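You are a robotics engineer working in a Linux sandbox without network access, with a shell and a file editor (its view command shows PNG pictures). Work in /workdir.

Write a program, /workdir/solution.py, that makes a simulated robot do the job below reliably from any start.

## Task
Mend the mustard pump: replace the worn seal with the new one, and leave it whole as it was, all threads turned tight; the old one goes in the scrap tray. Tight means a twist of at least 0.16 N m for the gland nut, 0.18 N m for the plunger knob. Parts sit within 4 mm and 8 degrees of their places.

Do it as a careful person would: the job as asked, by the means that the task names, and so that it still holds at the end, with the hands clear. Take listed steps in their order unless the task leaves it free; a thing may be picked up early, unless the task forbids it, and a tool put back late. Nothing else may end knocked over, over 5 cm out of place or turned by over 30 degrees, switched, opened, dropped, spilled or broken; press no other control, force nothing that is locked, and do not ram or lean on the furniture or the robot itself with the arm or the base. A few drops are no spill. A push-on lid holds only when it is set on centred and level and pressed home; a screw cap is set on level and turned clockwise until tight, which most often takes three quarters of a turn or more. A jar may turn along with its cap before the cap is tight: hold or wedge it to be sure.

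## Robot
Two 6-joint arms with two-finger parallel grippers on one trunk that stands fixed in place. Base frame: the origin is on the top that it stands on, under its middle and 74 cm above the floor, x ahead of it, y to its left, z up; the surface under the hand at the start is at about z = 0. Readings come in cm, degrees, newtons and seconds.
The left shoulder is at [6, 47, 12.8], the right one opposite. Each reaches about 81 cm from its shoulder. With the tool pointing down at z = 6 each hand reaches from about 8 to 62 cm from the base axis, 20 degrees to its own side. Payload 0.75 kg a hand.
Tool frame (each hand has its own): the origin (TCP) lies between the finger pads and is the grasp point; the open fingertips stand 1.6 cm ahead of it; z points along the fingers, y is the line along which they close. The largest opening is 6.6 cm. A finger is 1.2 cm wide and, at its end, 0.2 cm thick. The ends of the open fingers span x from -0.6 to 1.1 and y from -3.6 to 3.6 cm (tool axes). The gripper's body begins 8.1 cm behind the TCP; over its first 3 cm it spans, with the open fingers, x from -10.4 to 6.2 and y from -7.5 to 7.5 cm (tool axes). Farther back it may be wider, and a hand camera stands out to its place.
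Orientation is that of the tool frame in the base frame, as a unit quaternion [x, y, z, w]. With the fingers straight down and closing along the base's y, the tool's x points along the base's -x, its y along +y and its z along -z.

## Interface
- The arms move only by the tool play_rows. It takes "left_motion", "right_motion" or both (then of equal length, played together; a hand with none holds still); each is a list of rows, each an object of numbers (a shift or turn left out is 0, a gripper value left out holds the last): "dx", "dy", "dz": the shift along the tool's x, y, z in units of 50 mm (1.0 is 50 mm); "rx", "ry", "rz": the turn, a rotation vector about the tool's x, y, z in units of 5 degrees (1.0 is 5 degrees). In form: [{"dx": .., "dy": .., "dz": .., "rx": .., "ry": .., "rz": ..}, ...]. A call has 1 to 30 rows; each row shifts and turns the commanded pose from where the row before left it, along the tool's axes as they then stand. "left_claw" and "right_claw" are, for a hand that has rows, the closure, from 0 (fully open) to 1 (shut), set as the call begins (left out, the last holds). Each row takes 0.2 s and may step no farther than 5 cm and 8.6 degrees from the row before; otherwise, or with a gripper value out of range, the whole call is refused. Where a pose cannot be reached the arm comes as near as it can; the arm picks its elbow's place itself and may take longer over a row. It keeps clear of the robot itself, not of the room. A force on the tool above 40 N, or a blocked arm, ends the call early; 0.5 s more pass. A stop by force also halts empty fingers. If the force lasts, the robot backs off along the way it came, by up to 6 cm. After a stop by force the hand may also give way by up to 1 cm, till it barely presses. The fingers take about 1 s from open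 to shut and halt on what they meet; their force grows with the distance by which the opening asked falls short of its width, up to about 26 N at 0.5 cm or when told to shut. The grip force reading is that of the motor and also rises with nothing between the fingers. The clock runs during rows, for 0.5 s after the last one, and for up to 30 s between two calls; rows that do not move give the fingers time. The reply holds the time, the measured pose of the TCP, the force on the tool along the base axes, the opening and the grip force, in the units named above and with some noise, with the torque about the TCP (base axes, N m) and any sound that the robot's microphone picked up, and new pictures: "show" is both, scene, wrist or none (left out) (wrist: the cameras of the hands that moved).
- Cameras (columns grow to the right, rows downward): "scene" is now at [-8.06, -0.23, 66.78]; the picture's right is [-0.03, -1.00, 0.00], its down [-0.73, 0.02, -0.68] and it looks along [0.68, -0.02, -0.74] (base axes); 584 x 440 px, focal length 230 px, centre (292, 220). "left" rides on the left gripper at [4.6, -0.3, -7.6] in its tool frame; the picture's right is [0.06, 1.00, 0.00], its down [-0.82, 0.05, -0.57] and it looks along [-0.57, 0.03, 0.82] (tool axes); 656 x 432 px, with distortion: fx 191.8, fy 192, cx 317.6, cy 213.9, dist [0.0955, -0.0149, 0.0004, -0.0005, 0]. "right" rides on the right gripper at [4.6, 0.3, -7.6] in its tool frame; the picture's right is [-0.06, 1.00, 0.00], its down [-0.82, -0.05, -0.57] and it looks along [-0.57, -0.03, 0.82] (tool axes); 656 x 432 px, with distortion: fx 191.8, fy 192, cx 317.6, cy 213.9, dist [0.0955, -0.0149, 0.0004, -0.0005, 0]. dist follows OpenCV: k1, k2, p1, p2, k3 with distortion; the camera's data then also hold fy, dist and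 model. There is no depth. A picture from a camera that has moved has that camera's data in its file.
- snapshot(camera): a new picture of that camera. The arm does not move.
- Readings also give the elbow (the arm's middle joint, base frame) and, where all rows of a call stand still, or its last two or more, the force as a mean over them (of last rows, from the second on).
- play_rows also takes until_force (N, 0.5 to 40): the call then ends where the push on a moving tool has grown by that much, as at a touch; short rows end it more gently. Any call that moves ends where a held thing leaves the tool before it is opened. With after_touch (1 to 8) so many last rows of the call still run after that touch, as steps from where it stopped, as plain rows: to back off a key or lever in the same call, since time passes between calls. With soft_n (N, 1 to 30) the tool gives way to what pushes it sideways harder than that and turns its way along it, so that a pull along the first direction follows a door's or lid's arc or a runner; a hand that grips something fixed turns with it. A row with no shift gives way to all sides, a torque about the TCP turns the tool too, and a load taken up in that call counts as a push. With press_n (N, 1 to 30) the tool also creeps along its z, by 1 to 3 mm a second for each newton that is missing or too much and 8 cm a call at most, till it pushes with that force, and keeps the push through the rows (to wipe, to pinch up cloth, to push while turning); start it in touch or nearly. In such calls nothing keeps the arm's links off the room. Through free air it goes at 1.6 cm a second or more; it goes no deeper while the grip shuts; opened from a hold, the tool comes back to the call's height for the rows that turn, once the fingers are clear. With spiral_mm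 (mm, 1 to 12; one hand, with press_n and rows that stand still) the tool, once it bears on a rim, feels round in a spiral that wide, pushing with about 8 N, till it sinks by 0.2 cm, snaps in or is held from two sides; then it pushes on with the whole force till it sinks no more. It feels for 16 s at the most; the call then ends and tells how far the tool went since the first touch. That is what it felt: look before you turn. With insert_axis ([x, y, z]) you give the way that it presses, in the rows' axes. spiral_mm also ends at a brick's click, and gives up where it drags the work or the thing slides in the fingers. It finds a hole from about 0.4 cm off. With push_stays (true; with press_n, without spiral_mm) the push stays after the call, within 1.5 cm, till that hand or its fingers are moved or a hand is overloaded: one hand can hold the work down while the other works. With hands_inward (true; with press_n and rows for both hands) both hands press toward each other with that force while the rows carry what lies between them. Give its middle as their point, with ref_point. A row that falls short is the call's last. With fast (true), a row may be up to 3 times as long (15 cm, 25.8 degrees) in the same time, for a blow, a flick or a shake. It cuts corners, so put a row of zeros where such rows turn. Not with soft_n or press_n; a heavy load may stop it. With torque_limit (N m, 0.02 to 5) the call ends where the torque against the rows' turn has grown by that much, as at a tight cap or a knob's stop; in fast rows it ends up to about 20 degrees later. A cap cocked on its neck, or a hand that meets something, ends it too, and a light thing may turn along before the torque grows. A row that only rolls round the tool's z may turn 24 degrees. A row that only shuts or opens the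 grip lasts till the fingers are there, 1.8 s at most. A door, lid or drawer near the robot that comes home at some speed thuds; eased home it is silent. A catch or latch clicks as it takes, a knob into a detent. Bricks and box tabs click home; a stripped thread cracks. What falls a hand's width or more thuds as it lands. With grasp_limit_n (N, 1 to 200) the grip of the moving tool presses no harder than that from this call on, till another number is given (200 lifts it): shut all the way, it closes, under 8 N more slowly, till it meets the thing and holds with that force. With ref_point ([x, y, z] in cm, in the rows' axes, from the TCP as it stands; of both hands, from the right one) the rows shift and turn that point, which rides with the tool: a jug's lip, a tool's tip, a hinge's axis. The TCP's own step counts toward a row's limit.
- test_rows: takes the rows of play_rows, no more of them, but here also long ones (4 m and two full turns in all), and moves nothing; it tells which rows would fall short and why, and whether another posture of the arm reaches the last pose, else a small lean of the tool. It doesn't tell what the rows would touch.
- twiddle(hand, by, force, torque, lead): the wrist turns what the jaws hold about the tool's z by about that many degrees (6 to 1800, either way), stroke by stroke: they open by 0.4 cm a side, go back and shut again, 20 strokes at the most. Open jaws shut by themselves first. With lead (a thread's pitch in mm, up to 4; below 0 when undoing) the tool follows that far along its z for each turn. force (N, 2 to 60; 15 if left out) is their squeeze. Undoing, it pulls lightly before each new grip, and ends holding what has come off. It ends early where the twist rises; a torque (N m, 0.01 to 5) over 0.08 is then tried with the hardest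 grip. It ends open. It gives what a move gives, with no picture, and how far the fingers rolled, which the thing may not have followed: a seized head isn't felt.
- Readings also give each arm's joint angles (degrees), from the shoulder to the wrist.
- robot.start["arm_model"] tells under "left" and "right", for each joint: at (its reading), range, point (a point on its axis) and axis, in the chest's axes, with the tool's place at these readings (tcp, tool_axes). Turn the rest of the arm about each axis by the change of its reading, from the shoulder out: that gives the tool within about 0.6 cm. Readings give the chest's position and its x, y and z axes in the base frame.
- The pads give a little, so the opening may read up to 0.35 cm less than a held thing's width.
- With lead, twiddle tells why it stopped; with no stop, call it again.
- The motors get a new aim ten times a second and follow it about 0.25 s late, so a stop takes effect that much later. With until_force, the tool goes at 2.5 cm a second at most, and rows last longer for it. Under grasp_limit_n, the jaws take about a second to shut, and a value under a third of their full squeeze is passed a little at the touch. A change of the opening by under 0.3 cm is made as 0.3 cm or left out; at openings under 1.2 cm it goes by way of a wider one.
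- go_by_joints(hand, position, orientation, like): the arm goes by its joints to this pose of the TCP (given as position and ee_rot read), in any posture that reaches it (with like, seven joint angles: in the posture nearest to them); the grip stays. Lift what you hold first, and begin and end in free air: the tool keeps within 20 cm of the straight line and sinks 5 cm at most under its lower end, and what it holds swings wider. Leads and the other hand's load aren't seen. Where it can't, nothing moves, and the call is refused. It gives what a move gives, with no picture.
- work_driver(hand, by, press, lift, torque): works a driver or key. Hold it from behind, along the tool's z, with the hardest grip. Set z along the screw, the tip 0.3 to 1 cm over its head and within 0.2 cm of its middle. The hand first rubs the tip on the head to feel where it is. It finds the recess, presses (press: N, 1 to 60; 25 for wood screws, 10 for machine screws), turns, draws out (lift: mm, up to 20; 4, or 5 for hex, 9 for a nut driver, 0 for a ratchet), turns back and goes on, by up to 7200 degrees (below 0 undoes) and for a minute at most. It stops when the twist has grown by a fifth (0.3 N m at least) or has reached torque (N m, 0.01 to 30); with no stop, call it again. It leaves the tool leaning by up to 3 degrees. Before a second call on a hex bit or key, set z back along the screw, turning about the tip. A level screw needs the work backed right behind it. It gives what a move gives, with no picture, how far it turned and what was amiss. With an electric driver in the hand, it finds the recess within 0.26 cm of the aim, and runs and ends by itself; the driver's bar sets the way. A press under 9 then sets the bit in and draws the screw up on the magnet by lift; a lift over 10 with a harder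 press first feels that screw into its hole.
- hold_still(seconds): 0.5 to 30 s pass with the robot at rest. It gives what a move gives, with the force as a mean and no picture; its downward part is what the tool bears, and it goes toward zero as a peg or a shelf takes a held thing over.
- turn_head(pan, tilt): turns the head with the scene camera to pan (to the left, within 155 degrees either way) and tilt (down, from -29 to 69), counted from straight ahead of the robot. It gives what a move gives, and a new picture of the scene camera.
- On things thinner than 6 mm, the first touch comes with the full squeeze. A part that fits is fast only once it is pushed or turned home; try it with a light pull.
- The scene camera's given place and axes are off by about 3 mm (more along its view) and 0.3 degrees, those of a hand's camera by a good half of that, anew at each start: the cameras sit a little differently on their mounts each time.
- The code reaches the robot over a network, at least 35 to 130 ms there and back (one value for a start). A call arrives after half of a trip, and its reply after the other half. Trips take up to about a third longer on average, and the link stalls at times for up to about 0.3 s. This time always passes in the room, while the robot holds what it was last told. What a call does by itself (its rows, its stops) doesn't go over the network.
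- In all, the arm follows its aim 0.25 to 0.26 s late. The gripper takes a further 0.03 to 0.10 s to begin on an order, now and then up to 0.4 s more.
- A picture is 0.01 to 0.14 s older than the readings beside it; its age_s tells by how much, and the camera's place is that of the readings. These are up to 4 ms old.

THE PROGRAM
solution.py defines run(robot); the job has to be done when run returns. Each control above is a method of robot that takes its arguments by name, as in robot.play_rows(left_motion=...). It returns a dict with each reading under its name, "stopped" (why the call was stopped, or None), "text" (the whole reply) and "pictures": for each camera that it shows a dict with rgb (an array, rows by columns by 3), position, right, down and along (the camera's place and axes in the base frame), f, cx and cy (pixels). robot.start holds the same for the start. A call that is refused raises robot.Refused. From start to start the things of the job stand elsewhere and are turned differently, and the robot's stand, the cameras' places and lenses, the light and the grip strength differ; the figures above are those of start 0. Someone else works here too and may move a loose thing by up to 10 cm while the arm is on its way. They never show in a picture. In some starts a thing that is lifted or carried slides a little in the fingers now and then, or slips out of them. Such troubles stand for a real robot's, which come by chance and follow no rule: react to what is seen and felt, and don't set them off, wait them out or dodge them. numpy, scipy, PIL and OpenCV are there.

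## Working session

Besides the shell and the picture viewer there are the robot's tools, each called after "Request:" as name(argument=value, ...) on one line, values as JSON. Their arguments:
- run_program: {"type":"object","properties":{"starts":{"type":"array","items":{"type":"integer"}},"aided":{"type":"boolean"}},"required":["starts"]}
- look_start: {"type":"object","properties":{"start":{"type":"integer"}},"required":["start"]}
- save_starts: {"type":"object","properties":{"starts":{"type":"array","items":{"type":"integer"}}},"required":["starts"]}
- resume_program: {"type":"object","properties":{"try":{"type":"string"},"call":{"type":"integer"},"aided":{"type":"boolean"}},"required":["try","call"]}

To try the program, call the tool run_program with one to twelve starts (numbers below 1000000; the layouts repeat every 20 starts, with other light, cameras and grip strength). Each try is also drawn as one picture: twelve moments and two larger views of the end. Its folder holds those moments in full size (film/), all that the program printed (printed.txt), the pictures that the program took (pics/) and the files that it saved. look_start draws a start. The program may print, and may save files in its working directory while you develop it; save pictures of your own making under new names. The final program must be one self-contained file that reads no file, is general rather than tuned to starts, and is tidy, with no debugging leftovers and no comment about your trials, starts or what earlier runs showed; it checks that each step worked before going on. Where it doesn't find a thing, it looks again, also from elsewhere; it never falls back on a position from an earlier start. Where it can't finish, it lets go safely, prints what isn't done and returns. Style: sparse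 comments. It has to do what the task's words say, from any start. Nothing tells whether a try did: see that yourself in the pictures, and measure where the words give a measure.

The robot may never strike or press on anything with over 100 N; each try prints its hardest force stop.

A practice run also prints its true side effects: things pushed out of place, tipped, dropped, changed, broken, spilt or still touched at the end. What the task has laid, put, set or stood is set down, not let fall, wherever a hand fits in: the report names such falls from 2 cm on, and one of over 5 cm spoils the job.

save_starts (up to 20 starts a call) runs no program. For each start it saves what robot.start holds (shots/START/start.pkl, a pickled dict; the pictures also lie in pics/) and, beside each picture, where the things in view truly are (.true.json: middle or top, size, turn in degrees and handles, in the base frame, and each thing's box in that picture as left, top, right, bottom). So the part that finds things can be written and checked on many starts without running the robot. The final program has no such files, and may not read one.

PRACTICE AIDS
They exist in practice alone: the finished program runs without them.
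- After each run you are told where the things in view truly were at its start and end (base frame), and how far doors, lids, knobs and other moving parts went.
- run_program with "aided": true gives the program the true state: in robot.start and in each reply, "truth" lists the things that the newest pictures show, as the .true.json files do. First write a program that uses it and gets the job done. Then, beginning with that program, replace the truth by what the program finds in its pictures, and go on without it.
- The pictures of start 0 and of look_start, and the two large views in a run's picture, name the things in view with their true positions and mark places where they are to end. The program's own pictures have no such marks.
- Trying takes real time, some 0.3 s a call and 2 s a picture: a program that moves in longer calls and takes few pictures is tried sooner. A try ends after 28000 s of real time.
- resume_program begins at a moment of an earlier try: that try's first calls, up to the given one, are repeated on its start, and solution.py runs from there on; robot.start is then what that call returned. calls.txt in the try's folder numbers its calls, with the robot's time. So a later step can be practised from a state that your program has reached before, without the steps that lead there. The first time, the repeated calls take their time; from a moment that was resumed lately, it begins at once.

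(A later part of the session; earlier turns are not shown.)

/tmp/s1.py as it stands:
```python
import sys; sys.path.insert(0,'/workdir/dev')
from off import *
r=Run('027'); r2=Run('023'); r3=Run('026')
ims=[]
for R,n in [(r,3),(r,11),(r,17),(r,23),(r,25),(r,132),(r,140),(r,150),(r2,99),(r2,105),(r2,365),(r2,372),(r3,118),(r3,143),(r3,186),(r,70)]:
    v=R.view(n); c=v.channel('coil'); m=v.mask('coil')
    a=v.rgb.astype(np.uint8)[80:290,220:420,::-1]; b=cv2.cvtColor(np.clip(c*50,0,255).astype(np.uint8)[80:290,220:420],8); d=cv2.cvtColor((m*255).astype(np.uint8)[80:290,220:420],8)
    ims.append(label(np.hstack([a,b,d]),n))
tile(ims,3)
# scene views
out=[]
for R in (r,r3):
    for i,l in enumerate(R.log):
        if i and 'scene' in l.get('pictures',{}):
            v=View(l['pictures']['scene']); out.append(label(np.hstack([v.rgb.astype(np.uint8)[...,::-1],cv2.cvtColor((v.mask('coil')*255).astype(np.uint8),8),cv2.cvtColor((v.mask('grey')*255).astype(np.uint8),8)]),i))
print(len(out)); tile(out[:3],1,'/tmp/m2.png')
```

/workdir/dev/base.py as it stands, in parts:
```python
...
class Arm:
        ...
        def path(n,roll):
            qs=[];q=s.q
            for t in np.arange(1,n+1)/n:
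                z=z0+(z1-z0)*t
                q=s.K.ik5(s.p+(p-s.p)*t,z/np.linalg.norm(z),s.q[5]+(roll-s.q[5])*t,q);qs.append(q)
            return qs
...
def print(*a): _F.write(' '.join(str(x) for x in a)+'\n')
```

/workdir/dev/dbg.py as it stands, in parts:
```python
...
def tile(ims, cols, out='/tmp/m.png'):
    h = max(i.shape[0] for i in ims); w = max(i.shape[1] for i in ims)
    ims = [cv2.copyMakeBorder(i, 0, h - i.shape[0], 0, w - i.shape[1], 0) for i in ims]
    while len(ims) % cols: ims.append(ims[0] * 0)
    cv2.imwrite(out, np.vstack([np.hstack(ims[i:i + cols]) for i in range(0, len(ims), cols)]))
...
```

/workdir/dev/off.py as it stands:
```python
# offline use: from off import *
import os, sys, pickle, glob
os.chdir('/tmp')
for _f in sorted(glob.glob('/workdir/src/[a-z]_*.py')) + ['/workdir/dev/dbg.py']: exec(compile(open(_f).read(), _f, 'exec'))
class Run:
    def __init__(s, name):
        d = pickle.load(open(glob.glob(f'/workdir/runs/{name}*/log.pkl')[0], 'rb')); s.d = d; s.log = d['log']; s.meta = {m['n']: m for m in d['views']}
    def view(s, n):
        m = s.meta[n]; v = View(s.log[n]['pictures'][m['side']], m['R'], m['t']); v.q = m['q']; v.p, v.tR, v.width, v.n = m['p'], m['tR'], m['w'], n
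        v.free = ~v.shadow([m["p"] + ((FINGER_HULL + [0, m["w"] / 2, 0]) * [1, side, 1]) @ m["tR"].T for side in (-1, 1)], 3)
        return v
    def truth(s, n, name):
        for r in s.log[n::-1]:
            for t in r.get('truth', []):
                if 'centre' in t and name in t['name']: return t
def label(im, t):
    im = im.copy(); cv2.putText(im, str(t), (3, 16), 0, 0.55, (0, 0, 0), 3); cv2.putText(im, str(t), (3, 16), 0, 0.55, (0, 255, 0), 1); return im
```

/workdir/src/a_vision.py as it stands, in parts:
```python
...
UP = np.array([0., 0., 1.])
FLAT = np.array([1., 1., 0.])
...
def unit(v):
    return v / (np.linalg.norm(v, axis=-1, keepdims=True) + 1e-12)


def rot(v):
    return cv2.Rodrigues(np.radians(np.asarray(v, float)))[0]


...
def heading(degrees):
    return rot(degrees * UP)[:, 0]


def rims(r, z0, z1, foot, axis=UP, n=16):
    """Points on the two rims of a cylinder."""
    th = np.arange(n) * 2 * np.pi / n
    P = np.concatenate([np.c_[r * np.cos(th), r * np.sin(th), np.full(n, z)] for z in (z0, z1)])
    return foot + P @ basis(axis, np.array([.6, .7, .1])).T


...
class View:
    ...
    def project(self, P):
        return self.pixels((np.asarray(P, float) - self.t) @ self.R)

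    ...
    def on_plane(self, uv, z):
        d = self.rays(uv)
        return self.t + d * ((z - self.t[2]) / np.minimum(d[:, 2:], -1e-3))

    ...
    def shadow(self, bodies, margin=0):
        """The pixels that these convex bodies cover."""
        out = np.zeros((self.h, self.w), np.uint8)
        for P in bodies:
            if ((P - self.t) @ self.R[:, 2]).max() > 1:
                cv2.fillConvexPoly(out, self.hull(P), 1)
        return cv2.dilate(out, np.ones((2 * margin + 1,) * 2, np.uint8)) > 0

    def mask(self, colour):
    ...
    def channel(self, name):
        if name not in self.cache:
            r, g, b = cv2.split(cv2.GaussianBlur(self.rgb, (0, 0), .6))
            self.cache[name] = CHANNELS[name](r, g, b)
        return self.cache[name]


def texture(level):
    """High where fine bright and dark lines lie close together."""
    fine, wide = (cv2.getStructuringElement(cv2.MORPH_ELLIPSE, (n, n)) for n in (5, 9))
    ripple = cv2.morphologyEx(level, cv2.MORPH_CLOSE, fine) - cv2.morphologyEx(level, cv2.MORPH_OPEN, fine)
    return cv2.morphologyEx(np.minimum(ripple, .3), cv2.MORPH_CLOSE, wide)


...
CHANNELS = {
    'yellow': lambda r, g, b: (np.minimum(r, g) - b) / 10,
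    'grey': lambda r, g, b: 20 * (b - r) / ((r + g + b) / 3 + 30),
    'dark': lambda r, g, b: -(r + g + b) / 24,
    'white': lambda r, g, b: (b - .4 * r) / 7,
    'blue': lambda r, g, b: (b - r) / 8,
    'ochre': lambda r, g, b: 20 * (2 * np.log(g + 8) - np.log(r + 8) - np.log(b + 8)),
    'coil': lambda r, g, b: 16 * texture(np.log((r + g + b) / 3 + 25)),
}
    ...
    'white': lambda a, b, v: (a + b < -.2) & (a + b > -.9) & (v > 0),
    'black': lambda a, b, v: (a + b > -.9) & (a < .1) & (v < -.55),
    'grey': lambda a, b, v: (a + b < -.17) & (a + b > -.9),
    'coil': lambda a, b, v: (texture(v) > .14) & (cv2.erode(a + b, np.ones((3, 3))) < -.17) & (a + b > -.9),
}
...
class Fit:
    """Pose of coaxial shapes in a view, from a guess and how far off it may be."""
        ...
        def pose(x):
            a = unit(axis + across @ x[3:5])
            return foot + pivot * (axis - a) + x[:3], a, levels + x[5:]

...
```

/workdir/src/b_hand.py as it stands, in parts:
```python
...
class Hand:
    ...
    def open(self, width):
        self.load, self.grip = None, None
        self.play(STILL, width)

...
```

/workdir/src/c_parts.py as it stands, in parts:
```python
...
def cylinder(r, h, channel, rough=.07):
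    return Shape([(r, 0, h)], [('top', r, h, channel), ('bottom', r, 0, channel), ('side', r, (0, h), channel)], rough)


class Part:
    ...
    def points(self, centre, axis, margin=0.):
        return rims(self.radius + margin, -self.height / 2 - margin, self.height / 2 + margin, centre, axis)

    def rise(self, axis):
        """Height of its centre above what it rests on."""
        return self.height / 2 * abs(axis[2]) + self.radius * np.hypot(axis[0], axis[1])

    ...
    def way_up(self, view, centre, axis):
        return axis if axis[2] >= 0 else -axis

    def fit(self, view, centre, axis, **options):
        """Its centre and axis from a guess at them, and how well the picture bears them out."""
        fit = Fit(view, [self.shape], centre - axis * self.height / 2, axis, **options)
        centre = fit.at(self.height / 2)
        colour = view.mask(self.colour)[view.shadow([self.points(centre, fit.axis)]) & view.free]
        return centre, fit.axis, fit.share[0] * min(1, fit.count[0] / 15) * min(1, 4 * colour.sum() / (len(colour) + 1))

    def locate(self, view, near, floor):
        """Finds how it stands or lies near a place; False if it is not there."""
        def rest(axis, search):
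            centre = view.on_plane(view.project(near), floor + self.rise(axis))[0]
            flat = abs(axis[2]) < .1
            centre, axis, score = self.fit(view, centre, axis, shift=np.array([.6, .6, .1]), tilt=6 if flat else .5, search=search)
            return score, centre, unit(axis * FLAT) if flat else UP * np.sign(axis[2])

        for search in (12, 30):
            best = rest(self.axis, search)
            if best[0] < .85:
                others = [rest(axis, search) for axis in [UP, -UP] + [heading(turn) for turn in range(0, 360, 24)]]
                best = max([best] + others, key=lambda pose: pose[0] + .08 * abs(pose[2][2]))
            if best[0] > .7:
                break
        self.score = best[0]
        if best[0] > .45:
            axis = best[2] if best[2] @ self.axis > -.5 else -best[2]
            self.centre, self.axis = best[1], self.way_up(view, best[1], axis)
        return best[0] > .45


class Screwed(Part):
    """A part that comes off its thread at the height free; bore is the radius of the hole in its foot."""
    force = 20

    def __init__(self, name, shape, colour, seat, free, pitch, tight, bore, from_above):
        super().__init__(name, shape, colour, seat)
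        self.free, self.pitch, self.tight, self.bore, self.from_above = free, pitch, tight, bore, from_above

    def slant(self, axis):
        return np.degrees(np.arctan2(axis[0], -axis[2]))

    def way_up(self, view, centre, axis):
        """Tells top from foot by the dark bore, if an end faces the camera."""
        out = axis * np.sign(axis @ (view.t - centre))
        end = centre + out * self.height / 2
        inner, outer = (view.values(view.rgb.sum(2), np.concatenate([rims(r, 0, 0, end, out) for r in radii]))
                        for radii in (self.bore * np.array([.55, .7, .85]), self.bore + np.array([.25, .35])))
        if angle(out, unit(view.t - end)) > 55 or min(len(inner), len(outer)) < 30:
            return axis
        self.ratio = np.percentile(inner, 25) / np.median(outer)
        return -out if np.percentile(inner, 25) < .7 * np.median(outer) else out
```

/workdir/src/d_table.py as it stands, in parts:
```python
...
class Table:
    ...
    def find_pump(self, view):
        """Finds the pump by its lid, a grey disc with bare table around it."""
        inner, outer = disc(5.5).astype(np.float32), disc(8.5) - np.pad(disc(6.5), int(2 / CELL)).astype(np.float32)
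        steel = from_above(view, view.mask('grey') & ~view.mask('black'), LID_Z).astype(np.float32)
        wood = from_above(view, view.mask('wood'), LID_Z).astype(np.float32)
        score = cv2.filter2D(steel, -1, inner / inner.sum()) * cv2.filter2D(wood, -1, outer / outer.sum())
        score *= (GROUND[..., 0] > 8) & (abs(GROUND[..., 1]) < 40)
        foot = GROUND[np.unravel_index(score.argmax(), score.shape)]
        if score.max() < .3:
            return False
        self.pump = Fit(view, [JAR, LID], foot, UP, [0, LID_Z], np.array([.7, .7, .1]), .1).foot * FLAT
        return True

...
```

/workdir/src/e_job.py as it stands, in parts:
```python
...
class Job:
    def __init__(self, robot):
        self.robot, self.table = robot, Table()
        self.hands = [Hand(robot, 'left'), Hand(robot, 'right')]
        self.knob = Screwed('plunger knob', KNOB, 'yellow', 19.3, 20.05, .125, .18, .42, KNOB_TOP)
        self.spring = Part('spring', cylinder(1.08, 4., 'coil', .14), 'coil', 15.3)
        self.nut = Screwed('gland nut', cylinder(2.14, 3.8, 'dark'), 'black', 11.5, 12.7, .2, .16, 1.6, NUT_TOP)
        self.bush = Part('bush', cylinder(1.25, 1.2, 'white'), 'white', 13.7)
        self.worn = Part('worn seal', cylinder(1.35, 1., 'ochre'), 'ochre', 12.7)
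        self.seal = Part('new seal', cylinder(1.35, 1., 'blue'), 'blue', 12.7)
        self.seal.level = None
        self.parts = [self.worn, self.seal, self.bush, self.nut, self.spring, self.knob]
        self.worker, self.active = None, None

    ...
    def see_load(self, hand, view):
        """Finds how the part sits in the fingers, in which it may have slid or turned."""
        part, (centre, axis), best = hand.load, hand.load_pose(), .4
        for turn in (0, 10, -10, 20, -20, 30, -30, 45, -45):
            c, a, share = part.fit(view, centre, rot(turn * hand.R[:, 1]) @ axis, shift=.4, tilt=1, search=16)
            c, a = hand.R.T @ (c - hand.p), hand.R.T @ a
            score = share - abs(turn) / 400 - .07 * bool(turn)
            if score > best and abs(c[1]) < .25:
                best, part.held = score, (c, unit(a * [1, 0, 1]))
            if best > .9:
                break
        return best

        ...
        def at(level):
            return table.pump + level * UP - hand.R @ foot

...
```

```bash
cd /workdir && python - <<'E'
p='src/a_vision.py'; s=open(p).read()
s=s.replace('''def texture(level):
    """High where fine bright and dark lines lie close together."""
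    fine, wide = (cv2.getStructuringElement(cv2.MORPH_ELLIPSE, (n, n)) for n in (5, 9))
    ripple = cv2.morphologyEx(level, cv2.MORPH_CLOSE, fine) - cv2.morphologyEx(level, cv2.MORPH_OPEN, fine)
    return cv2.morphologyEx(np.minimum(ripple, .3), cv2.MORPH_CLOSE, wide)
''','''def closed(image, size):
    return cv2.morphologyEx(image, cv2.MORPH_CLOSE, cv2.getStructuringElement(cv2.MORPH_ELLIPSE, (size, size)))


def texture(level):
    """High where fine bright and dark lines lie close together."""
    return closed(np.minimum(closed(level, 5) + closed(-level, 5), .3), 9)
''')
s=s.replace("16 * texture(np.log((r + g + b) / 3 + 25)),","12 * texture(np.log((r + g + b) / 3 + 25)) + .6 * closed(CHANNELS['grey'](r, g, b), 7),")
s=s.replace("(texture(v) > .14) & (cv2.erode(a + b, np.ones((3, 3))) < -.17) & (a + b > -.9),","(texture(v) > .14) & (closed(-a - b, 7) > .17) & (a + b > -.9),")
open(p,'w').write(s)
p='src/c_parts.py'; s=open(p).read()
i=s.index("    def fit(self, view"); j=s.index("class Screwed")
s=s[:i]+'''    def fit(self, view, centre, axis, **options):
        """Its centre and axis from a guess at them, and the share of its outline that is seen there."""
        fit = Fit(view, [self.shape], centre - axis * self.height / 2, axis, **options)
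        return fit.at(self.height / 2), fit.axis, fit.share[0] * min(1, fit.count[0] / 15)

    def locate(self, view, near, floor):
        """Finds how it stands or lies near a place; False if it is not there."""
        patch = view.mask(self.colour) & view.shadow([rims(self.radius + 2, -2, 2, near)])

        def rest(axis, search):
            centre, lying = view.on_plane(view.project(near), floor + self.rise(axis))[0], abs(axis[2]) < .1
            centre, axis, share = self.fit(view, centre, axis, shift=np.array([.6, .6, .1]), tilt=6 if lying else .5, search=search)
            body = view.shadow([self.points(centre, axis)]) & view.free
            overlap = (body & patch).sum() / ((body | patch).sum() + 1)
            score = (share + overlap - .1 * lying) * (share > .42 and overlap > .2)
            self.last = share, overlap
            return score, centre, unit(axis * FLAT) if lying else UP * np.sign(axis[2])

        poses = [rest(self.axis, 12)]
        for search, enough in ((12, 1.5), (30, 1.2)):
            if max(pose[0] for pose in poses) < enough:
                poses += [rest(axis, search) for axis in [UP, -UP] + [heading(turn) for turn in range(0, 360, 24)]]
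        score, centre, axis = max(poses, key=lambda pose: pose[0])
        self.score = score
        if score:
            self.centre, self.axis = centre, self.way_up(view, centre, axis if axis @ self.axis > -.5 else -axis)
        return score > 0


'''+s[j:]
open(p,'w').write(s)
p='src/e_job.py'; s=open(p).read()
s=s.replace("cylinder(1.08, 4., 'coil', .14)","cylinder(1.06, 3.9, 'coil', .12)")
s=s.replace('''        for turn in (0, 10, -10, 20, -20, 30, -30, 45, -45):
            c, a, share = part.fit(view, centre, rot(turn * hand.R[:, 1]) @ axis, shift=.4, tilt=1, search=16)
''','''        for turn, slide in [(0, 0), (0, .6), (0, -.6)] + [(turn, 0) for turn in (10, -10, 20, -20, 30, -30, 45, -45)]:
            c, a, share = part.fit(view, centre + slide * hand.R[:, 2], rot(turn * hand.R[:, 1]) @ axis, shift=.4, tilt=1, search=16)
''')
open(p,'w').write(s)
E
python /tmp/l1.py | cut -c1-110 | awk '{printf "%s %s %s %s %s | ", $1,$2,$3,$4,$5; if (NR%6==0) print ""}'; python /tmp/l1.py | grep -E "spring|143"; cp /tmp/m.png /tmp/ma.png;  python /tmp/l3.py
```

```text
023 87 knob True 1.85 | 023 105 spring True 1.62 | 023 172 nut True 1.87 | 023 188 bush True 1.58 | 023 203 worn True 1.48 | 023 207 new True 1.76 | 
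023 222 new True 1.63 | 023 227 new True 1.74 | 023 255 bush True 1.63 | 023 280 nut True 1.26 | 023 365 spring True 1.46 | 023 387 knob True 1.75 | 
026 4 knob True 1.66 | 026 18 knob True 1.58 | 026 20 knob True 1.53 | 026 22 knob True 1.90 | 026 24 knob True 1.91 | 026 26 knob True 1.63 | 
026 29 knob True 1.67 | 026 41 knob True 1.41 | 026 57 knob True 1.81 | 026 59 knob True 1.60 | 026 61 knob True 1.72 | 026 63 knob True 1.67 | 
026 65 knob True 1.64 | 026 67 nut True 1.16 | 026 81 nut True 1.44 | 026 83 nut True 1.32 | 026 85 nut True 1.25 | 026 87 nut True 1.30 | 
026 89 nut True 1.47 | 026 92 nut True 1.28 | 026 105 nut True 1.27 | 026 108 nut True 1.27 | 026 114 nut True 1.92 | 026 118 spring True 1.75 | 
026 143 spring True 1.54 | 026 186 spring True 1.74 | 026 143 bush True 1.56 | 026 159 bush True 1.63 | 026 229 new True 1.65 | 026 231 new True 1.61 | 
027 3 spring True 1.73 | 027 17 spring True 1.22 | 027 19 spring True 1.21 | 027 21 spring True 1.31 | 027 23 spring True 1.23 | 027 25 spring True 1.03 | 
027 70 spring True 1.27 | 027 132 spring True 1.34 | 027 150 spring False 0.00 | 027 29 bush True 1.63 | 027 42 bush True 1.14 | 027 44 bush True 1.76 | 
027 46 bush True 1.85 | 027 48 bush True 1.76 | 027 50 bush True 1.63 | 027 54 nut True 1.67 | 027 68 nut True 1.57 | 027 70 nut True 1.46 | 
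027 72 nut True 1.62 | 027 74 nut True 1.73 | 027 76 nut True 1.33 | 027 80 nut True 1.42 | 027 94 nut True 1.21 | 027 96 nut True 1.56 | 
027 98 nut True 1.81 | 027 102 nut True 1.35 | 027 152 nut True 1.69 | 027 105 knob True 1.55 | 027 118 knob True 1.52 | 027 120 knob True 1.46 | 
027 122 knob True 1.79 | 027 124 knob True 1.66 | 027 126 knob True 1.54 | 023 105 spring True 1.62 err [ 0.01  0.19 -0.07] [0. 0. 1.] true tilt 0 ratio None 0.2s
023 365 spring True 1.46 err [ 0.02  0.16 -0.14] [0. 0. 1.] true tilt 0 ratio None 1.3s
026 118 spring True 1.75 err [ 0.65 -0.48  0.03] [0. 0. 1.] true tilt 0 ratio None 0.2s
026 143 spring True 1.54 err [ 0.05  0.18 -0.06] [0. 0. 1.] true tilt 0 ratio None 0.2s
026 186 spring True 1.74 err [ 0.11  0.31 -0.04] [0. 0. 1.] true tilt 0 ratio None 0.2s
026 143 bush True 1.56 err [ 0.03  0.27 -0.  ] [0. 0. 1.] true tilt 0 ratio None 0.1s
027 3 spring True 1.73 err [ 0.6  -0.54  0.06] [0. 0. 1.] true tilt 0 ratio None 0.1s
027 17 spring True 1.22 err [ 0.23 -0.02  0.83] [0. 0. 1.] true tilt 90 ratio None 1.5s
027 19 spring True 1.21 err [ 0.08  0.16 -0.12] [ 0.99 -0.14 -0.  ] true tilt 90 ratio None 1.6s
027 21 spring True 1.31 err [ 0.3   0.26 -0.19] [ 0.99 -0.12 -0.  ] true tilt 90 ratio None 1.6s
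027 23 spring True 1.23 err [ 0.08  0.09 -0.06] [-1.    0.08 -0.  ] true tilt 90 ratio None 1.6s
027 25 spring True 1.03 err [ 0.16  0.19 -0.06] [-0.99  0.17 -0.  ] true tilt 90 ratio None 3.1s
027 70 spring True 1.27 err [ 0.09  0.4  -0.05] [-1.  -0.1 -0. ] true tilt 90 ratio None 1.6s
027 132 spring True 1.34 err [ 0.38  0.29 -0.11] [ 1.   -0.04 -0.  ] true tilt 90 ratio None 1.6s
027 150 spring False 0.00 err None [0. 0. 1.] true tilt 90 ratio None 3.0s
81 knob 1.00(+0.04 +0.16 -0) 1.00(+0.04 +0.16 -0) 1.00(+0.04 +0.16 -0) 0.99(+0.04 +0.17 -0) 1.00(+0.04 +0.16 -0) 1.00(+0.04 +0.16 -0)
99 spring 0.88(+0.12 +0.97 +21) 0.88(+0.12 +0.97 +21) 0.88(+0.12 +0.97 +21) 0.88(+0.12 +0.98 +21) 0.88(+0.13 +0.96 +21) 0.88(+0.13 +0.96 +21)
163 nut 1.00(+0.21 +0.34 +0) 1.00(+0.21 +0.34 +0) 1.00(+0.21 +0.34 +0) 1.00(+0.21 +0.34 +0) 1.00(+0.21 +0.34 +0) 1.00(+0.21 +0.34 +0)
181 bush 1.00(-0.05 +1.40 -0) 1.00(-0.05 +1.39 -0) 1.00(-0.05 +1.40 -0) 1.00(-0.06 +1.40 -0) 1.00(-0.05 +1.39 -0) 1.00(-0.04 +1.38 -0)
197 worn 1.00(-0.10 +1.40 -0) 1.00(-0.10 +1.40 -0) 1.00(-0.10 +1.41 -0) 1.00(-0.10 +1.42 -0) 1.00(-0.09 +1.39 -0) 1.00(-0.09 +1.38 -0)
214 new 0.96(+0.14 +2.17 +0) 0.96(+0.14 +2.16 +0) 0.96(+0.13 +2.18 +0) 1.00(+0.11 +2.21 +0) 0.97(+0.15 +2.15 +0) 0.97(+0.16 +2.12 +0)
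235 new 1.00(+0.29 +1.44 +0) 1.00(+0.29 +1.44 +0) 1.00(+0.29 +1.45 +0) 0.96(+0.28 +1.47 +0) 0.97(+0.31 +1.41 +0) 0.97(+0.31 +1.39 +0)
264 bush 0.97(+0.27 +1.21 +0) 0.97(+0.27 +1.20 +0) 0.97(+0.27 +1.21 +0) 0.97(+0.27 +1.21 +0) 0.97(+0.28 +1.20 +0) 0.97(+0.28 +1.19 +0)
289 nut 0.97(-0.07 +0.59 +0) 0.97(-0.07 +0.59 +0) 0.97(-0.07 +0.59 +0) 0.97(-0.07 +0.59 +0) 0.97(-0.07 +0.59 +0) 0.97(-0.07 +0.59 +0)
372 spring 1.00(+0.21 +0.17 -0) 1.00(+0.22 +0.15 +0) 1.00(+0.21 +0.17 -0) 1.00(+0.21 +0.18 -0) 1.00(+0.23 +0.14 +0) 1.00(+0.24 +0.14 +0)
396 knob 0.97(-0.13 +0.62 +0) 0.97(-0.13 +0.62 +0) 0.97(-0.13 +0.62 +0) 0.97(-0.13 +0.62 +0) 0.97(-0.13 +0.62 +0) 0.97(-0.13 +0.62 +0)
11 knob 0.71(+0.30 +0.85 -50) 0.71(+0.30 +0.84 -50) 0.73(+0.29 +0.88 -50) 0.73(+0.28 +0.89 -50) 0.71(+0.31 +0.82 -50) 0.73(+0.30 +0.85 -50)
51 knob 1.00(+0.48 +0.78 -142) 1.00(+0.48 +0.77 -142) 1.00(+0.48 +0.78 -142) 1.00(+0.48 +0.78 -142) 1.00(+0.48 +0.77 -142) 1.00(+0.48 +0.77 -142)
75 nut 1.00(+0.52 +0.81 +38) 1.00(+0.52 +0.81 +38) 1.00(+0.52 +0.81 +38) 1.00(+0.52 +0.81 +38) 1.00(+0.52 +0.81 +38) 1.00(+0.52 +0.81 +38)
99 nut 1.00(-0.01 +0.73 +38) 1.00(-0.01 +0.73 +38) 1.00(-0.01 +0.73 +38) 1.00(-0.01 +0.73 +38) 1.00(-0.01 +0.73 +38) 1.00(-0.01 +0.73 +38)
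11 spring 0.88(-0.33 +0.58 -52) 0.90(-0.32 +0.56 -52) 0.88(-0.33 +0.59 -52) 0.88(-0.33 +0.58 -52) 0.88(-0.32 +0.57 -52) 0.88(-0.32 +0.56 -52)
36 bush 0.97(+0.41 +1.50 +38) 0.97(+0.41 +1.50 +38) 0.97(+0.41 +1.51 +38) 0.97(+0.40 +1.52 +38) 0.97(+0.42 +1.48 +38) 0.94(+0.42 +1.48 +38)
62 nut 0.97(-0.01 +0.55 -53) 0.97(-0.01 +0.55 -53) 0.97(-0.01 +0.55 -53) 0.97(-0.01 +0.55 -53) 0.97(-0.01 +0.55 -53) 0.97(-0.01 +0.55 -53)
87 nut 1.00(+0.31 +0.63 -142) 1.00(+0.31 +0.63 -142) 1.00(+0.31 +0.63 -142) 1.00(+0.31 +0.63 -142) 1.00(+0.31 +0.62 -142) 1.00(+0.31 +0.62 -142)
112 knob 0.77(+0.37 +0.91 -50) 0.77(+0.37 +0.91 -50) 0.76(+0.37 +0.91 -50) 0.76(+0.36 +0.94 -50) 0.77(+0.38 +0.90 -50) 0.77(+0.37 +0.90 -50)
140 spring 0.83(+0.33 +1.16 -53) 0.80(+0.33 +1.17 -52) 0.86(+0.32 +1.17 -52) 0.80(+0.34 +1.16 -52) 0.86(+0.32 +1.17 -52) 0.86(+0.32 +1.18 -53)
142 spring 0.86(+0.29 +1.26 -52) 0.86(+0.29 +1.26 -52) 0.86(+0.29 +1.27 -52) 0.86(+0.29 +1.26 -52) 0.86(+0.30 +1.25 -53) 0.89(+0.29 +1.26 -52)
144 spring 0.80(+0.33 +1.18 -52) 0.78(+0.31 +1.20 -52) 0.88(+0.31 +1.19 -53) 0.78(+0.30 +1.22 -52) 0.80(+0.33 +1.18 -52) 0.86(+0.31 +1.20 -53)
```

```bash
cd /workdir && sed -i "s/(closed(-a - b, 7) > .17)/(closed(-a - b, 7) > .08)/" src/a_vision.py && sed -i "s/share + overlap - .1 \* lying/share + overlap - .05 * lying/" src/c_parts.py && python /tmp/l1.py > /tmp/o.txt; grep -E "spring|143|False" /tmp/o.txt | cut -c1-110; python - <<'E'
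import re
for l in open('/tmp/o.txt'):
    m=re.search(r'\] \[(.*)\] true tilt (\d+)',l)
    if m:
        z=float(m.group(1).split()[2]); t=int(m.group(2))
        if abs(z-{0:1,90:0,180:-1}[t])>.3: print('MISMATCH',l[:100])
E
python /tmp/s1.py
```

```text
023 105 spring True 1.64 err [ 0.01  0.19 -0.07] [0. 0. 1.] true tilt 0 ratio None 0.2s
023 365 spring True 1.54 err [ 0.02  0.16 -0.14] [0. 0. 1.] true tilt 0 ratio None 1.5s
026 118 spring True 1.76 err [ 0.65 -0.48  0.03] [0. 0. 1.] true tilt 0 ratio None 0.1s
026 143 spring True 1.54 err [ 0.05  0.18 -0.06] [0. 0. 1.] true tilt 0 ratio None 0.1s
026 186 spring True 1.77 err [ 0.11  0.31 -0.04] [0. 0. 1.] true tilt 0 ratio None 0.1s
026 143 bush True 1.56 err [ 0.03  0.27 -0.  ] [0. 0. 1.] true tilt 0 ratio None 0.1s
027 3 spring True 1.77 err [ 0.6  -0.54  0.06] [0. 0. 1.] true tilt 0 ratio None 0.1s
027 17 spring True 1.33 err [ 0.39  0.01 -0.1 ] [ 1.   -0.02 -0.  ] true tilt 90 ratio None 1.4s
027 19 spring True 1.34 err [ 0.08  0.16 -0.12] [ 0.99 -0.14 -0.  ] true tilt 90 ratio None 1.4s
027 21 spring True 1.42 err [ 0.3   0.26 -0.19] [ 0.99 -0.12 -0.  ] true tilt 90 ratio None 1.5s
027 23 spring True 1.34 err [ 0.08  0.09 -0.06] [-1.    0.08 -0.  ] true tilt 90 ratio None 1.5s
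027 25 spring True 1.15 err [ 0.16  0.19 -0.06] [-0.99  0.17 -0.  ] true tilt 90 ratio None 2.8s
027 70 spring True 1.38 err [ 0.1   0.39 -0.07] [1.   0.06 0.  ] true tilt 90 ratio None 1.4s
027 132 spring True 1.45 err [ 0.38  0.29 -0.11] [ 1.   -0.04 -0.  ] true tilt 90 ratio None 1.4s
027 150 spring False 0.00 err None [0. 0. 1.] true tilt 90 ratio None 2.6s
MISMATCH 027 94 nut True 1.23 err [0.34 0.2  0.19] [ 0.66  0.75 -0.  ] true tilt 180 ratio None 1.5s

MISMATCH 027 118 knob True 1.57 err [-1.62 -0.44  1.03] [ 1. -0.  0.] true tilt 0 ratio None 3.2s

MISMATCH 027 120 knob True 1.51 err [-1.43 -0.47  1.04] [1. 0. 0.] true tilt 0 ratio None 3.6s

MISMATCH 027 122 knob True 1.84 err [-1.51 -0.49  0.96] [ 1.   -0.01  0.  ] true tilt 0 ratio None 1.7s

MISMATCH 027 124 knob True 1.71 err [-1.51 -0.42  0.92] [ 1.   -0.01 -0.  ] true tilt 0 ratio None 2.0s

MISMATCH 027 126 knob True 1.59 err [-1.5  -0.34  0.95] [ 1.   -0.02  0.  ] true tilt 0 ratio None 2.0s

3
```

View /tmp/m2.png

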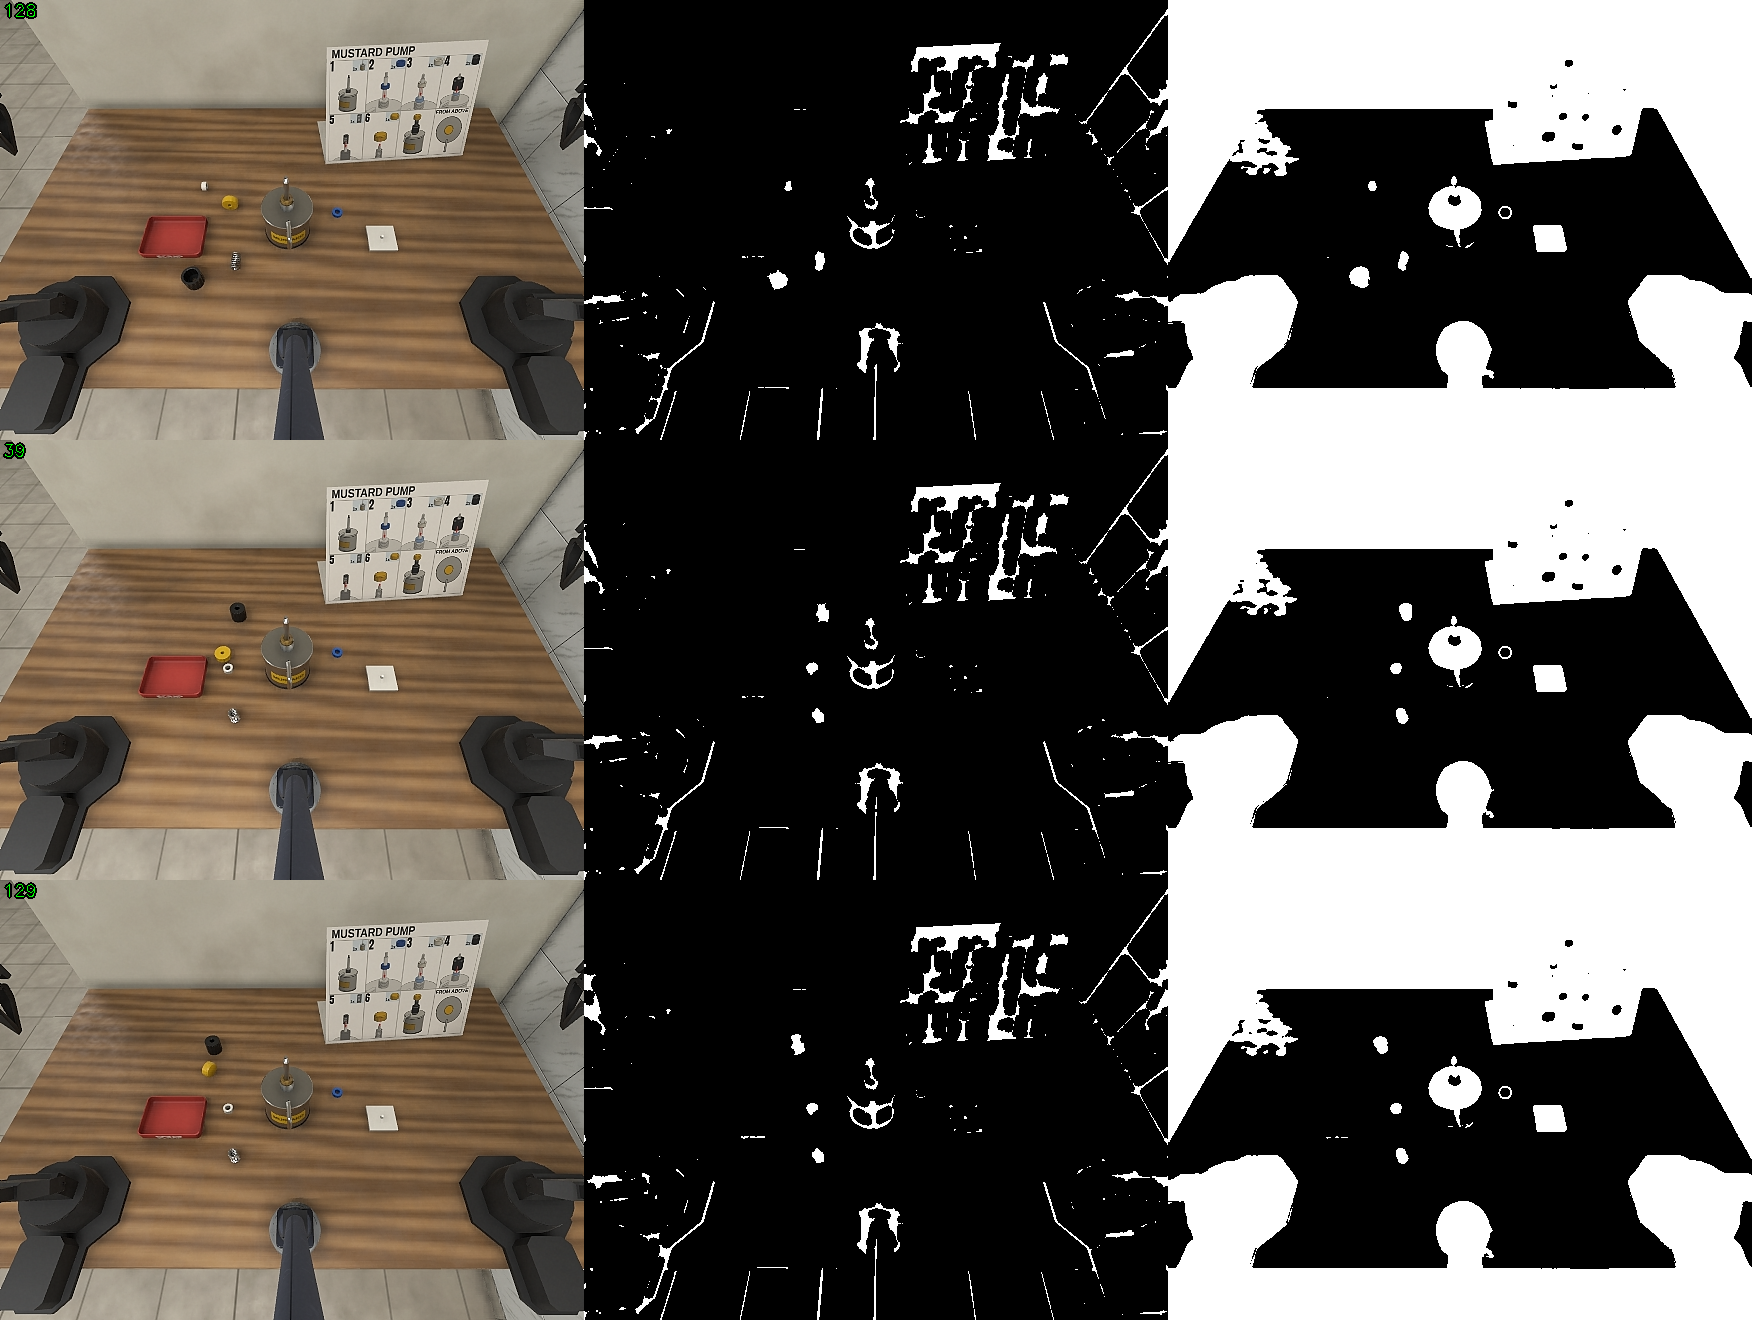

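```bash
cd /workdir && cat > /tmp/n1.py <<'E'
import sys; sys.path.insert(0,'/workdir/dev')
from off import *
ims=[]
for run,ns in (('023',(172,280)),('026',(67,83,85,105,108,92)),('027',(94,96,102,76))):
    r=Run(run)
    for n in ns:
        v=r.view(n); rr,g,b=cv2.split(cv2.GaussianBlur(v.rgb,(0,0),.6)); v.mask('black'); A,B,V=v.cache['tints']
        cs=[v.channel('dark')*8+255, (5.8-np.log(rr+15))*90, v.mask('black')*255., ((A+B<-.2)&(A+B>-.9)&(V<-.1)|(V<-1.2))*255.*v.free]
        sl=np.s_[80:230,260:400]
        ims.append(label(np.hstack([v.rgb.astype(np.uint8)[sl][...,::-1]]+[cv2.cvtColor(np.clip(c,0,255).astype(np.uint8)[sl],8) for c in cs]),n))
tile([cv2.resize(i,None,fx=1.25,fy=1.25) for i in ims],2)
E
python /tmp/n1.py
```

```text
(no output)
```

View /tmp/m.png

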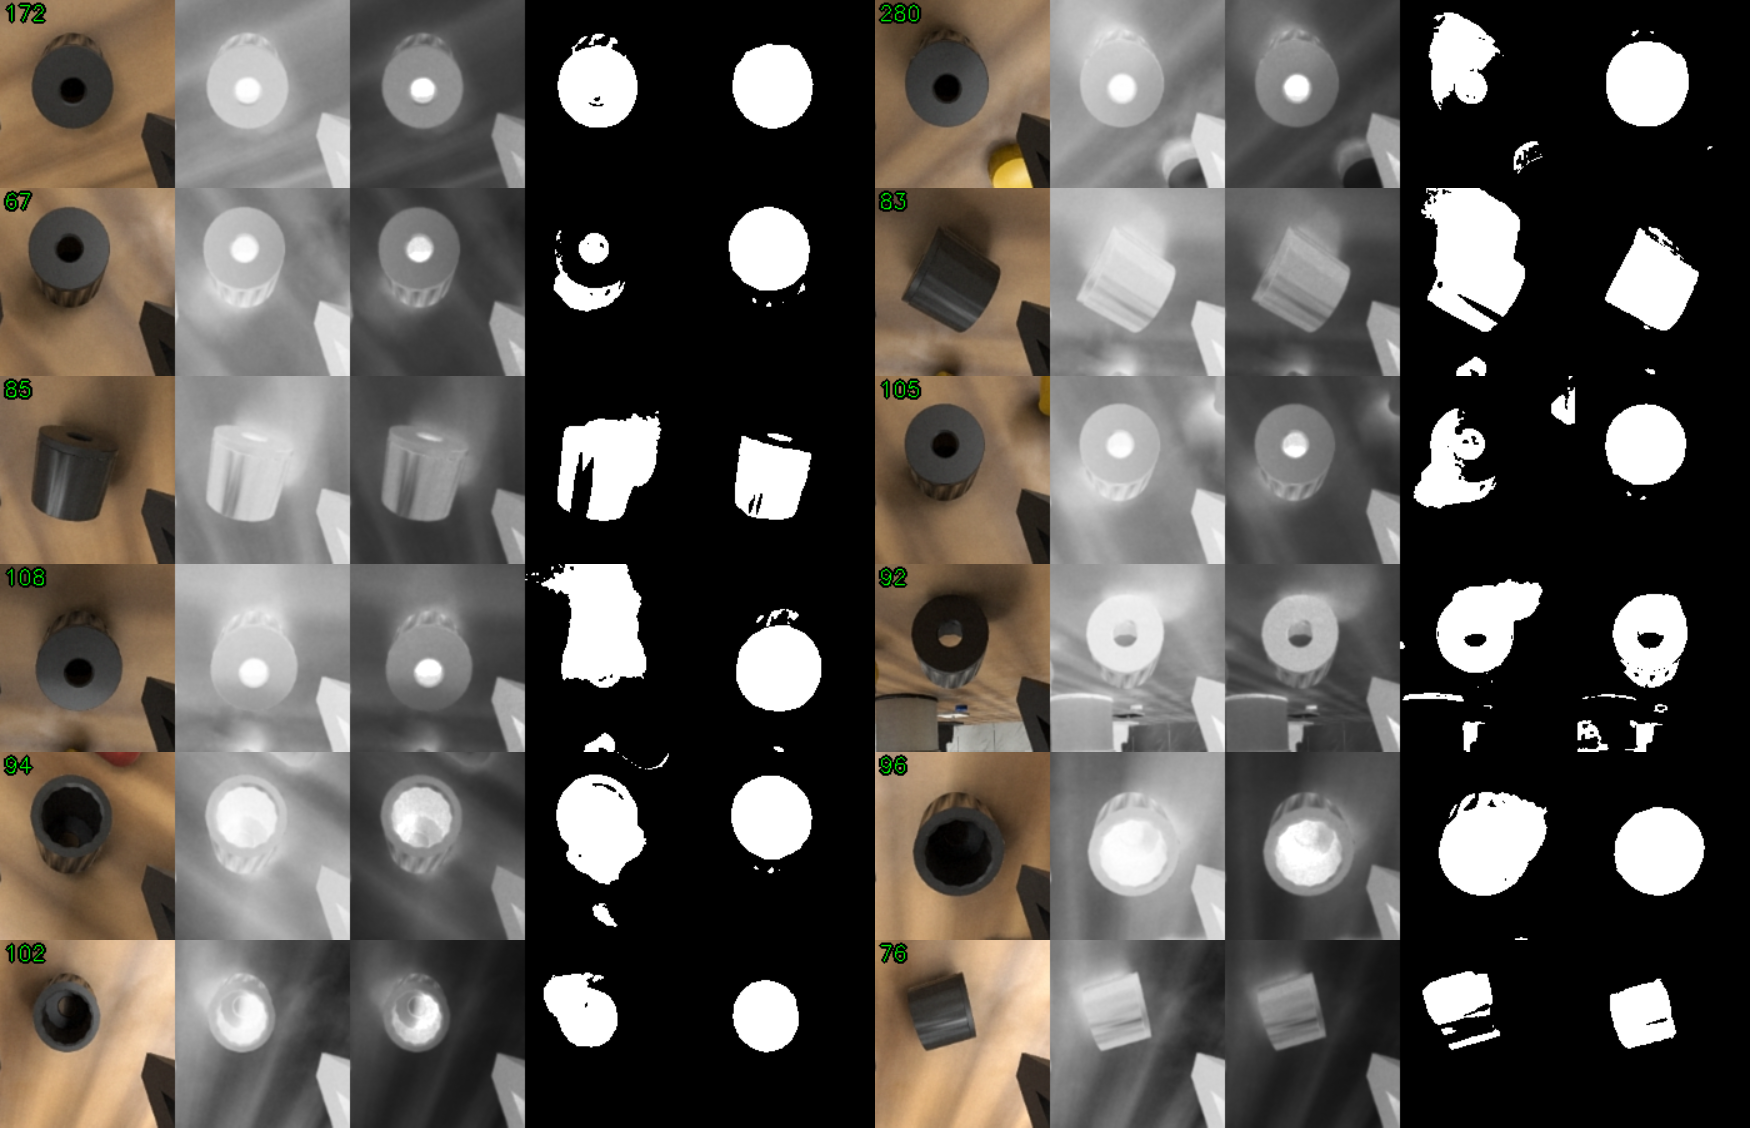

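```bash
cd /workdir && python - <<'E'
p='src/a_vision.py'; s=open(p).read()
s=s.replace("""    'black': lambda a, b, v: (a + b > -.9) & (a < .1) & (v < -.55),
""","""    'black': lambda a, b, v: (a + b < -.2) & (a + b > -.9) & (v < -.1) | (v < -1.2),
    'steel': lambda a, b, v: (a + b < -.17) & (a + b > -.9) & (v > -.55),
""")
s=s.replace("""    'white': lambda r, g, b:""","""    'black': lambda r, g, b: CHANNELS['dark'](r, g, b) + .6 * CHANNELS['grey'](r, g, b),
    'white': lambda r, g, b:""")
open(p,'w').write(s)
p='src/d_table.py'; s=open(p).read()
s=s.replace("view.mask('grey') & ~view.mask('black')","view.mask('steel')")
open(p,'w').write(s)
p='src/e_job.py'; s=open(p).read()
s=s.replace("cylinder(2.14, 3.8, 'dark')","cylinder(2.14, 3.8, 'black')")
open(p,'w').write(s)
E
python /tmp/l1.py > /tmp/o.txt; grep -E "nut" /tmp/o.txt | cut -c1-110; python /tmp/l3.py | grep nut
```

```text
023 172 nut True 1.81 err [ 0.   -0.13  0.05] [0. 0. 1.] true tilt 0 ratio 1.00 0.1s
023 280 nut True 1.74 err [ 0.05 -0.18  0.11] [0. 0. 1.] true tilt 0 ratio 0.90 0.1s
026 67 nut True 1.71 err [-0.03 -0.16  0.09] [0. 0. 1.] true tilt 0 ratio 0.95 0.1s
026 81 nut True 1.81 err [-0.06 -0.38  0.05] [ 0.48  0.88 -0.  ] true tilt 90 ratio 0.99 1.7s
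026 83 nut True 1.67 err [ 0.   -0.3   0.04] [ 0.47  0.88 -0.  ] true tilt 90 ratio None 1.5s
026 85 nut True 1.50 err [ 0.03 -0.28  0.05] [-0.46 -0.89 -0.  ] true tilt 90 ratio None 1.6s
026 87 nut True 1.65 err [ 0.05 -0.25 -0.11] [0.46 0.89 0.  ] true tilt 90 ratio None 1.7s
026 89 nut True 1.76 err [ 0.03 -0.19 -0.09] [-0.47 -0.88  0.  ] true tilt 90 ratio None 1.7s
026 92 nut True 1.70 err [-0.06 -0.4   0.  ] [ 0.47  0.88 -0.  ] true tilt 90 ratio 0.90 1.5s
026 105 nut True 1.72 err [ 0.01 -0.2   0.05] [0. 0. 1.] true tilt 0 ratio 0.93 0.1s
026 108 nut True 1.71 err [ 0.11 -0.19  0.09] [0. 0. 1.] true tilt 0 ratio 0.91 0.1s
026 114 nut True 1.86 err [ 0.1  -0.17 -0.01] [0. 0. 1.] true tilt 0 ratio 0.99 0.1s
027 54 nut True 1.84 err [-0.09 -0.23  0.03] [0. 0. 1.] true tilt 0 ratio None 0.1s
027 68 nut True 1.69 err [0.31 0.19 0.09] [-0.86 -0.5   0.  ] true tilt 90 ratio None 1.5s
027 70 nut True 1.74 err [ 0.14  0.22 -0.02] [ 0.86  0.51 -0.  ] true tilt 90 ratio None 1.8s
027 72 nut True 1.76 err [ 0.19  0.26 -0.07] [ 0.86  0.51 -0.  ] true tilt 90 ratio None 1.6s
027 74 nut True 1.71 err [ 0.13  0.27 -0.01] [ 0.86  0.51 -0.  ] true tilt 90 ratio None 1.6s
027 76 nut True 1.69 err [ 0.12  0.32 -0.14] [ 0.85  0.53 -0.  ] true tilt 90 ratio None 1.6s
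027 80 nut True 1.69 err [-0.07  0.2   0.07] [-0.86 -0.5   0.  ] true tilt 90 ratio 0.27 1.6s
027 94 nut True 1.68 err [0.35 0.19 0.17] [-0. -0. -1.] true tilt 180 ratio 0.15 0.1s
027 96 nut True 1.70 err [0.18 0.23 0.08] [-0. -0. -1.] true tilt 180 ratio 0.08 0.2s
027 98 nut True 1.76 err [0.16 0.25 0.11] [-0. -0. -1.] true tilt 180 ratio 0.22 0.2s
027 102 nut True 1.66 err [0.18 0.27 0.11] [-0. -0. -1.] true tilt 180 ratio 0.09 0.2s
027 152 nut True 1.80 err [0.13 0.25 0.17] [-0. -0. -1.] true tilt 180 ratio 0.04 0.2s
163 nut 1.00(+0.20 +0.35 +0) 1.00(+0.21 +0.35 +0) 1.00(+0.20 +0.35 +0) 1.00(+0.20 +0.35 +0) 1.00(+0.21 +0.35 +0) 1.00(+0.21 +0.35 +0)
289 nut 1.00(-0.07 +0.60 +0) 1.00(-0.07 +0.60 +0) 1.00(-0.07 +0.60 +0) 1.00(-0.07 +0.61 +0) 1.00(-0.07 +0.60 +0) 1.00(-0.07 +0.60 +0)
75 nut 0.99(+0.52 +0.81 +38) 0.99(+0.52 +0.81 +38) 0.99(+0.52 +0.81 +38) 0.99(+0.52 +0.82 +38) 0.99(+0.52 +0.81 +38) 0.99(+0.52 +0.81 +38)
99 nut 1.00(-0.02 +0.75 +38) 1.00(-0.02 +0.75 +38) 1.00(-0.02 +0.75 +38) 1.00(-0.02 +0.76 +38) 1.00(-0.02 +0.75 +38) 1.00(-0.02 +0.75 +38)
62 nut 1.00(-0.01 +0.56 -53) 1.00(-0.01 +0.56 -53) 1.00(-0.01 +0.56 -53) 1.00(-0.01 +0.56 -53) 1.00(-0.01 +0.56 -53) 1.00(-0.01 +0.56 -53)
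87 nut 1.00(+0.30 +0.64 -142) 1.00(+0.30 +0.64 -142) 1.00(+0.30 +0.64 -142) 1.00(+0.30 +0.64 -142) 1.00(+0.30 +0.64 -142) 1.00(+0.30 +0.64 -142)
```

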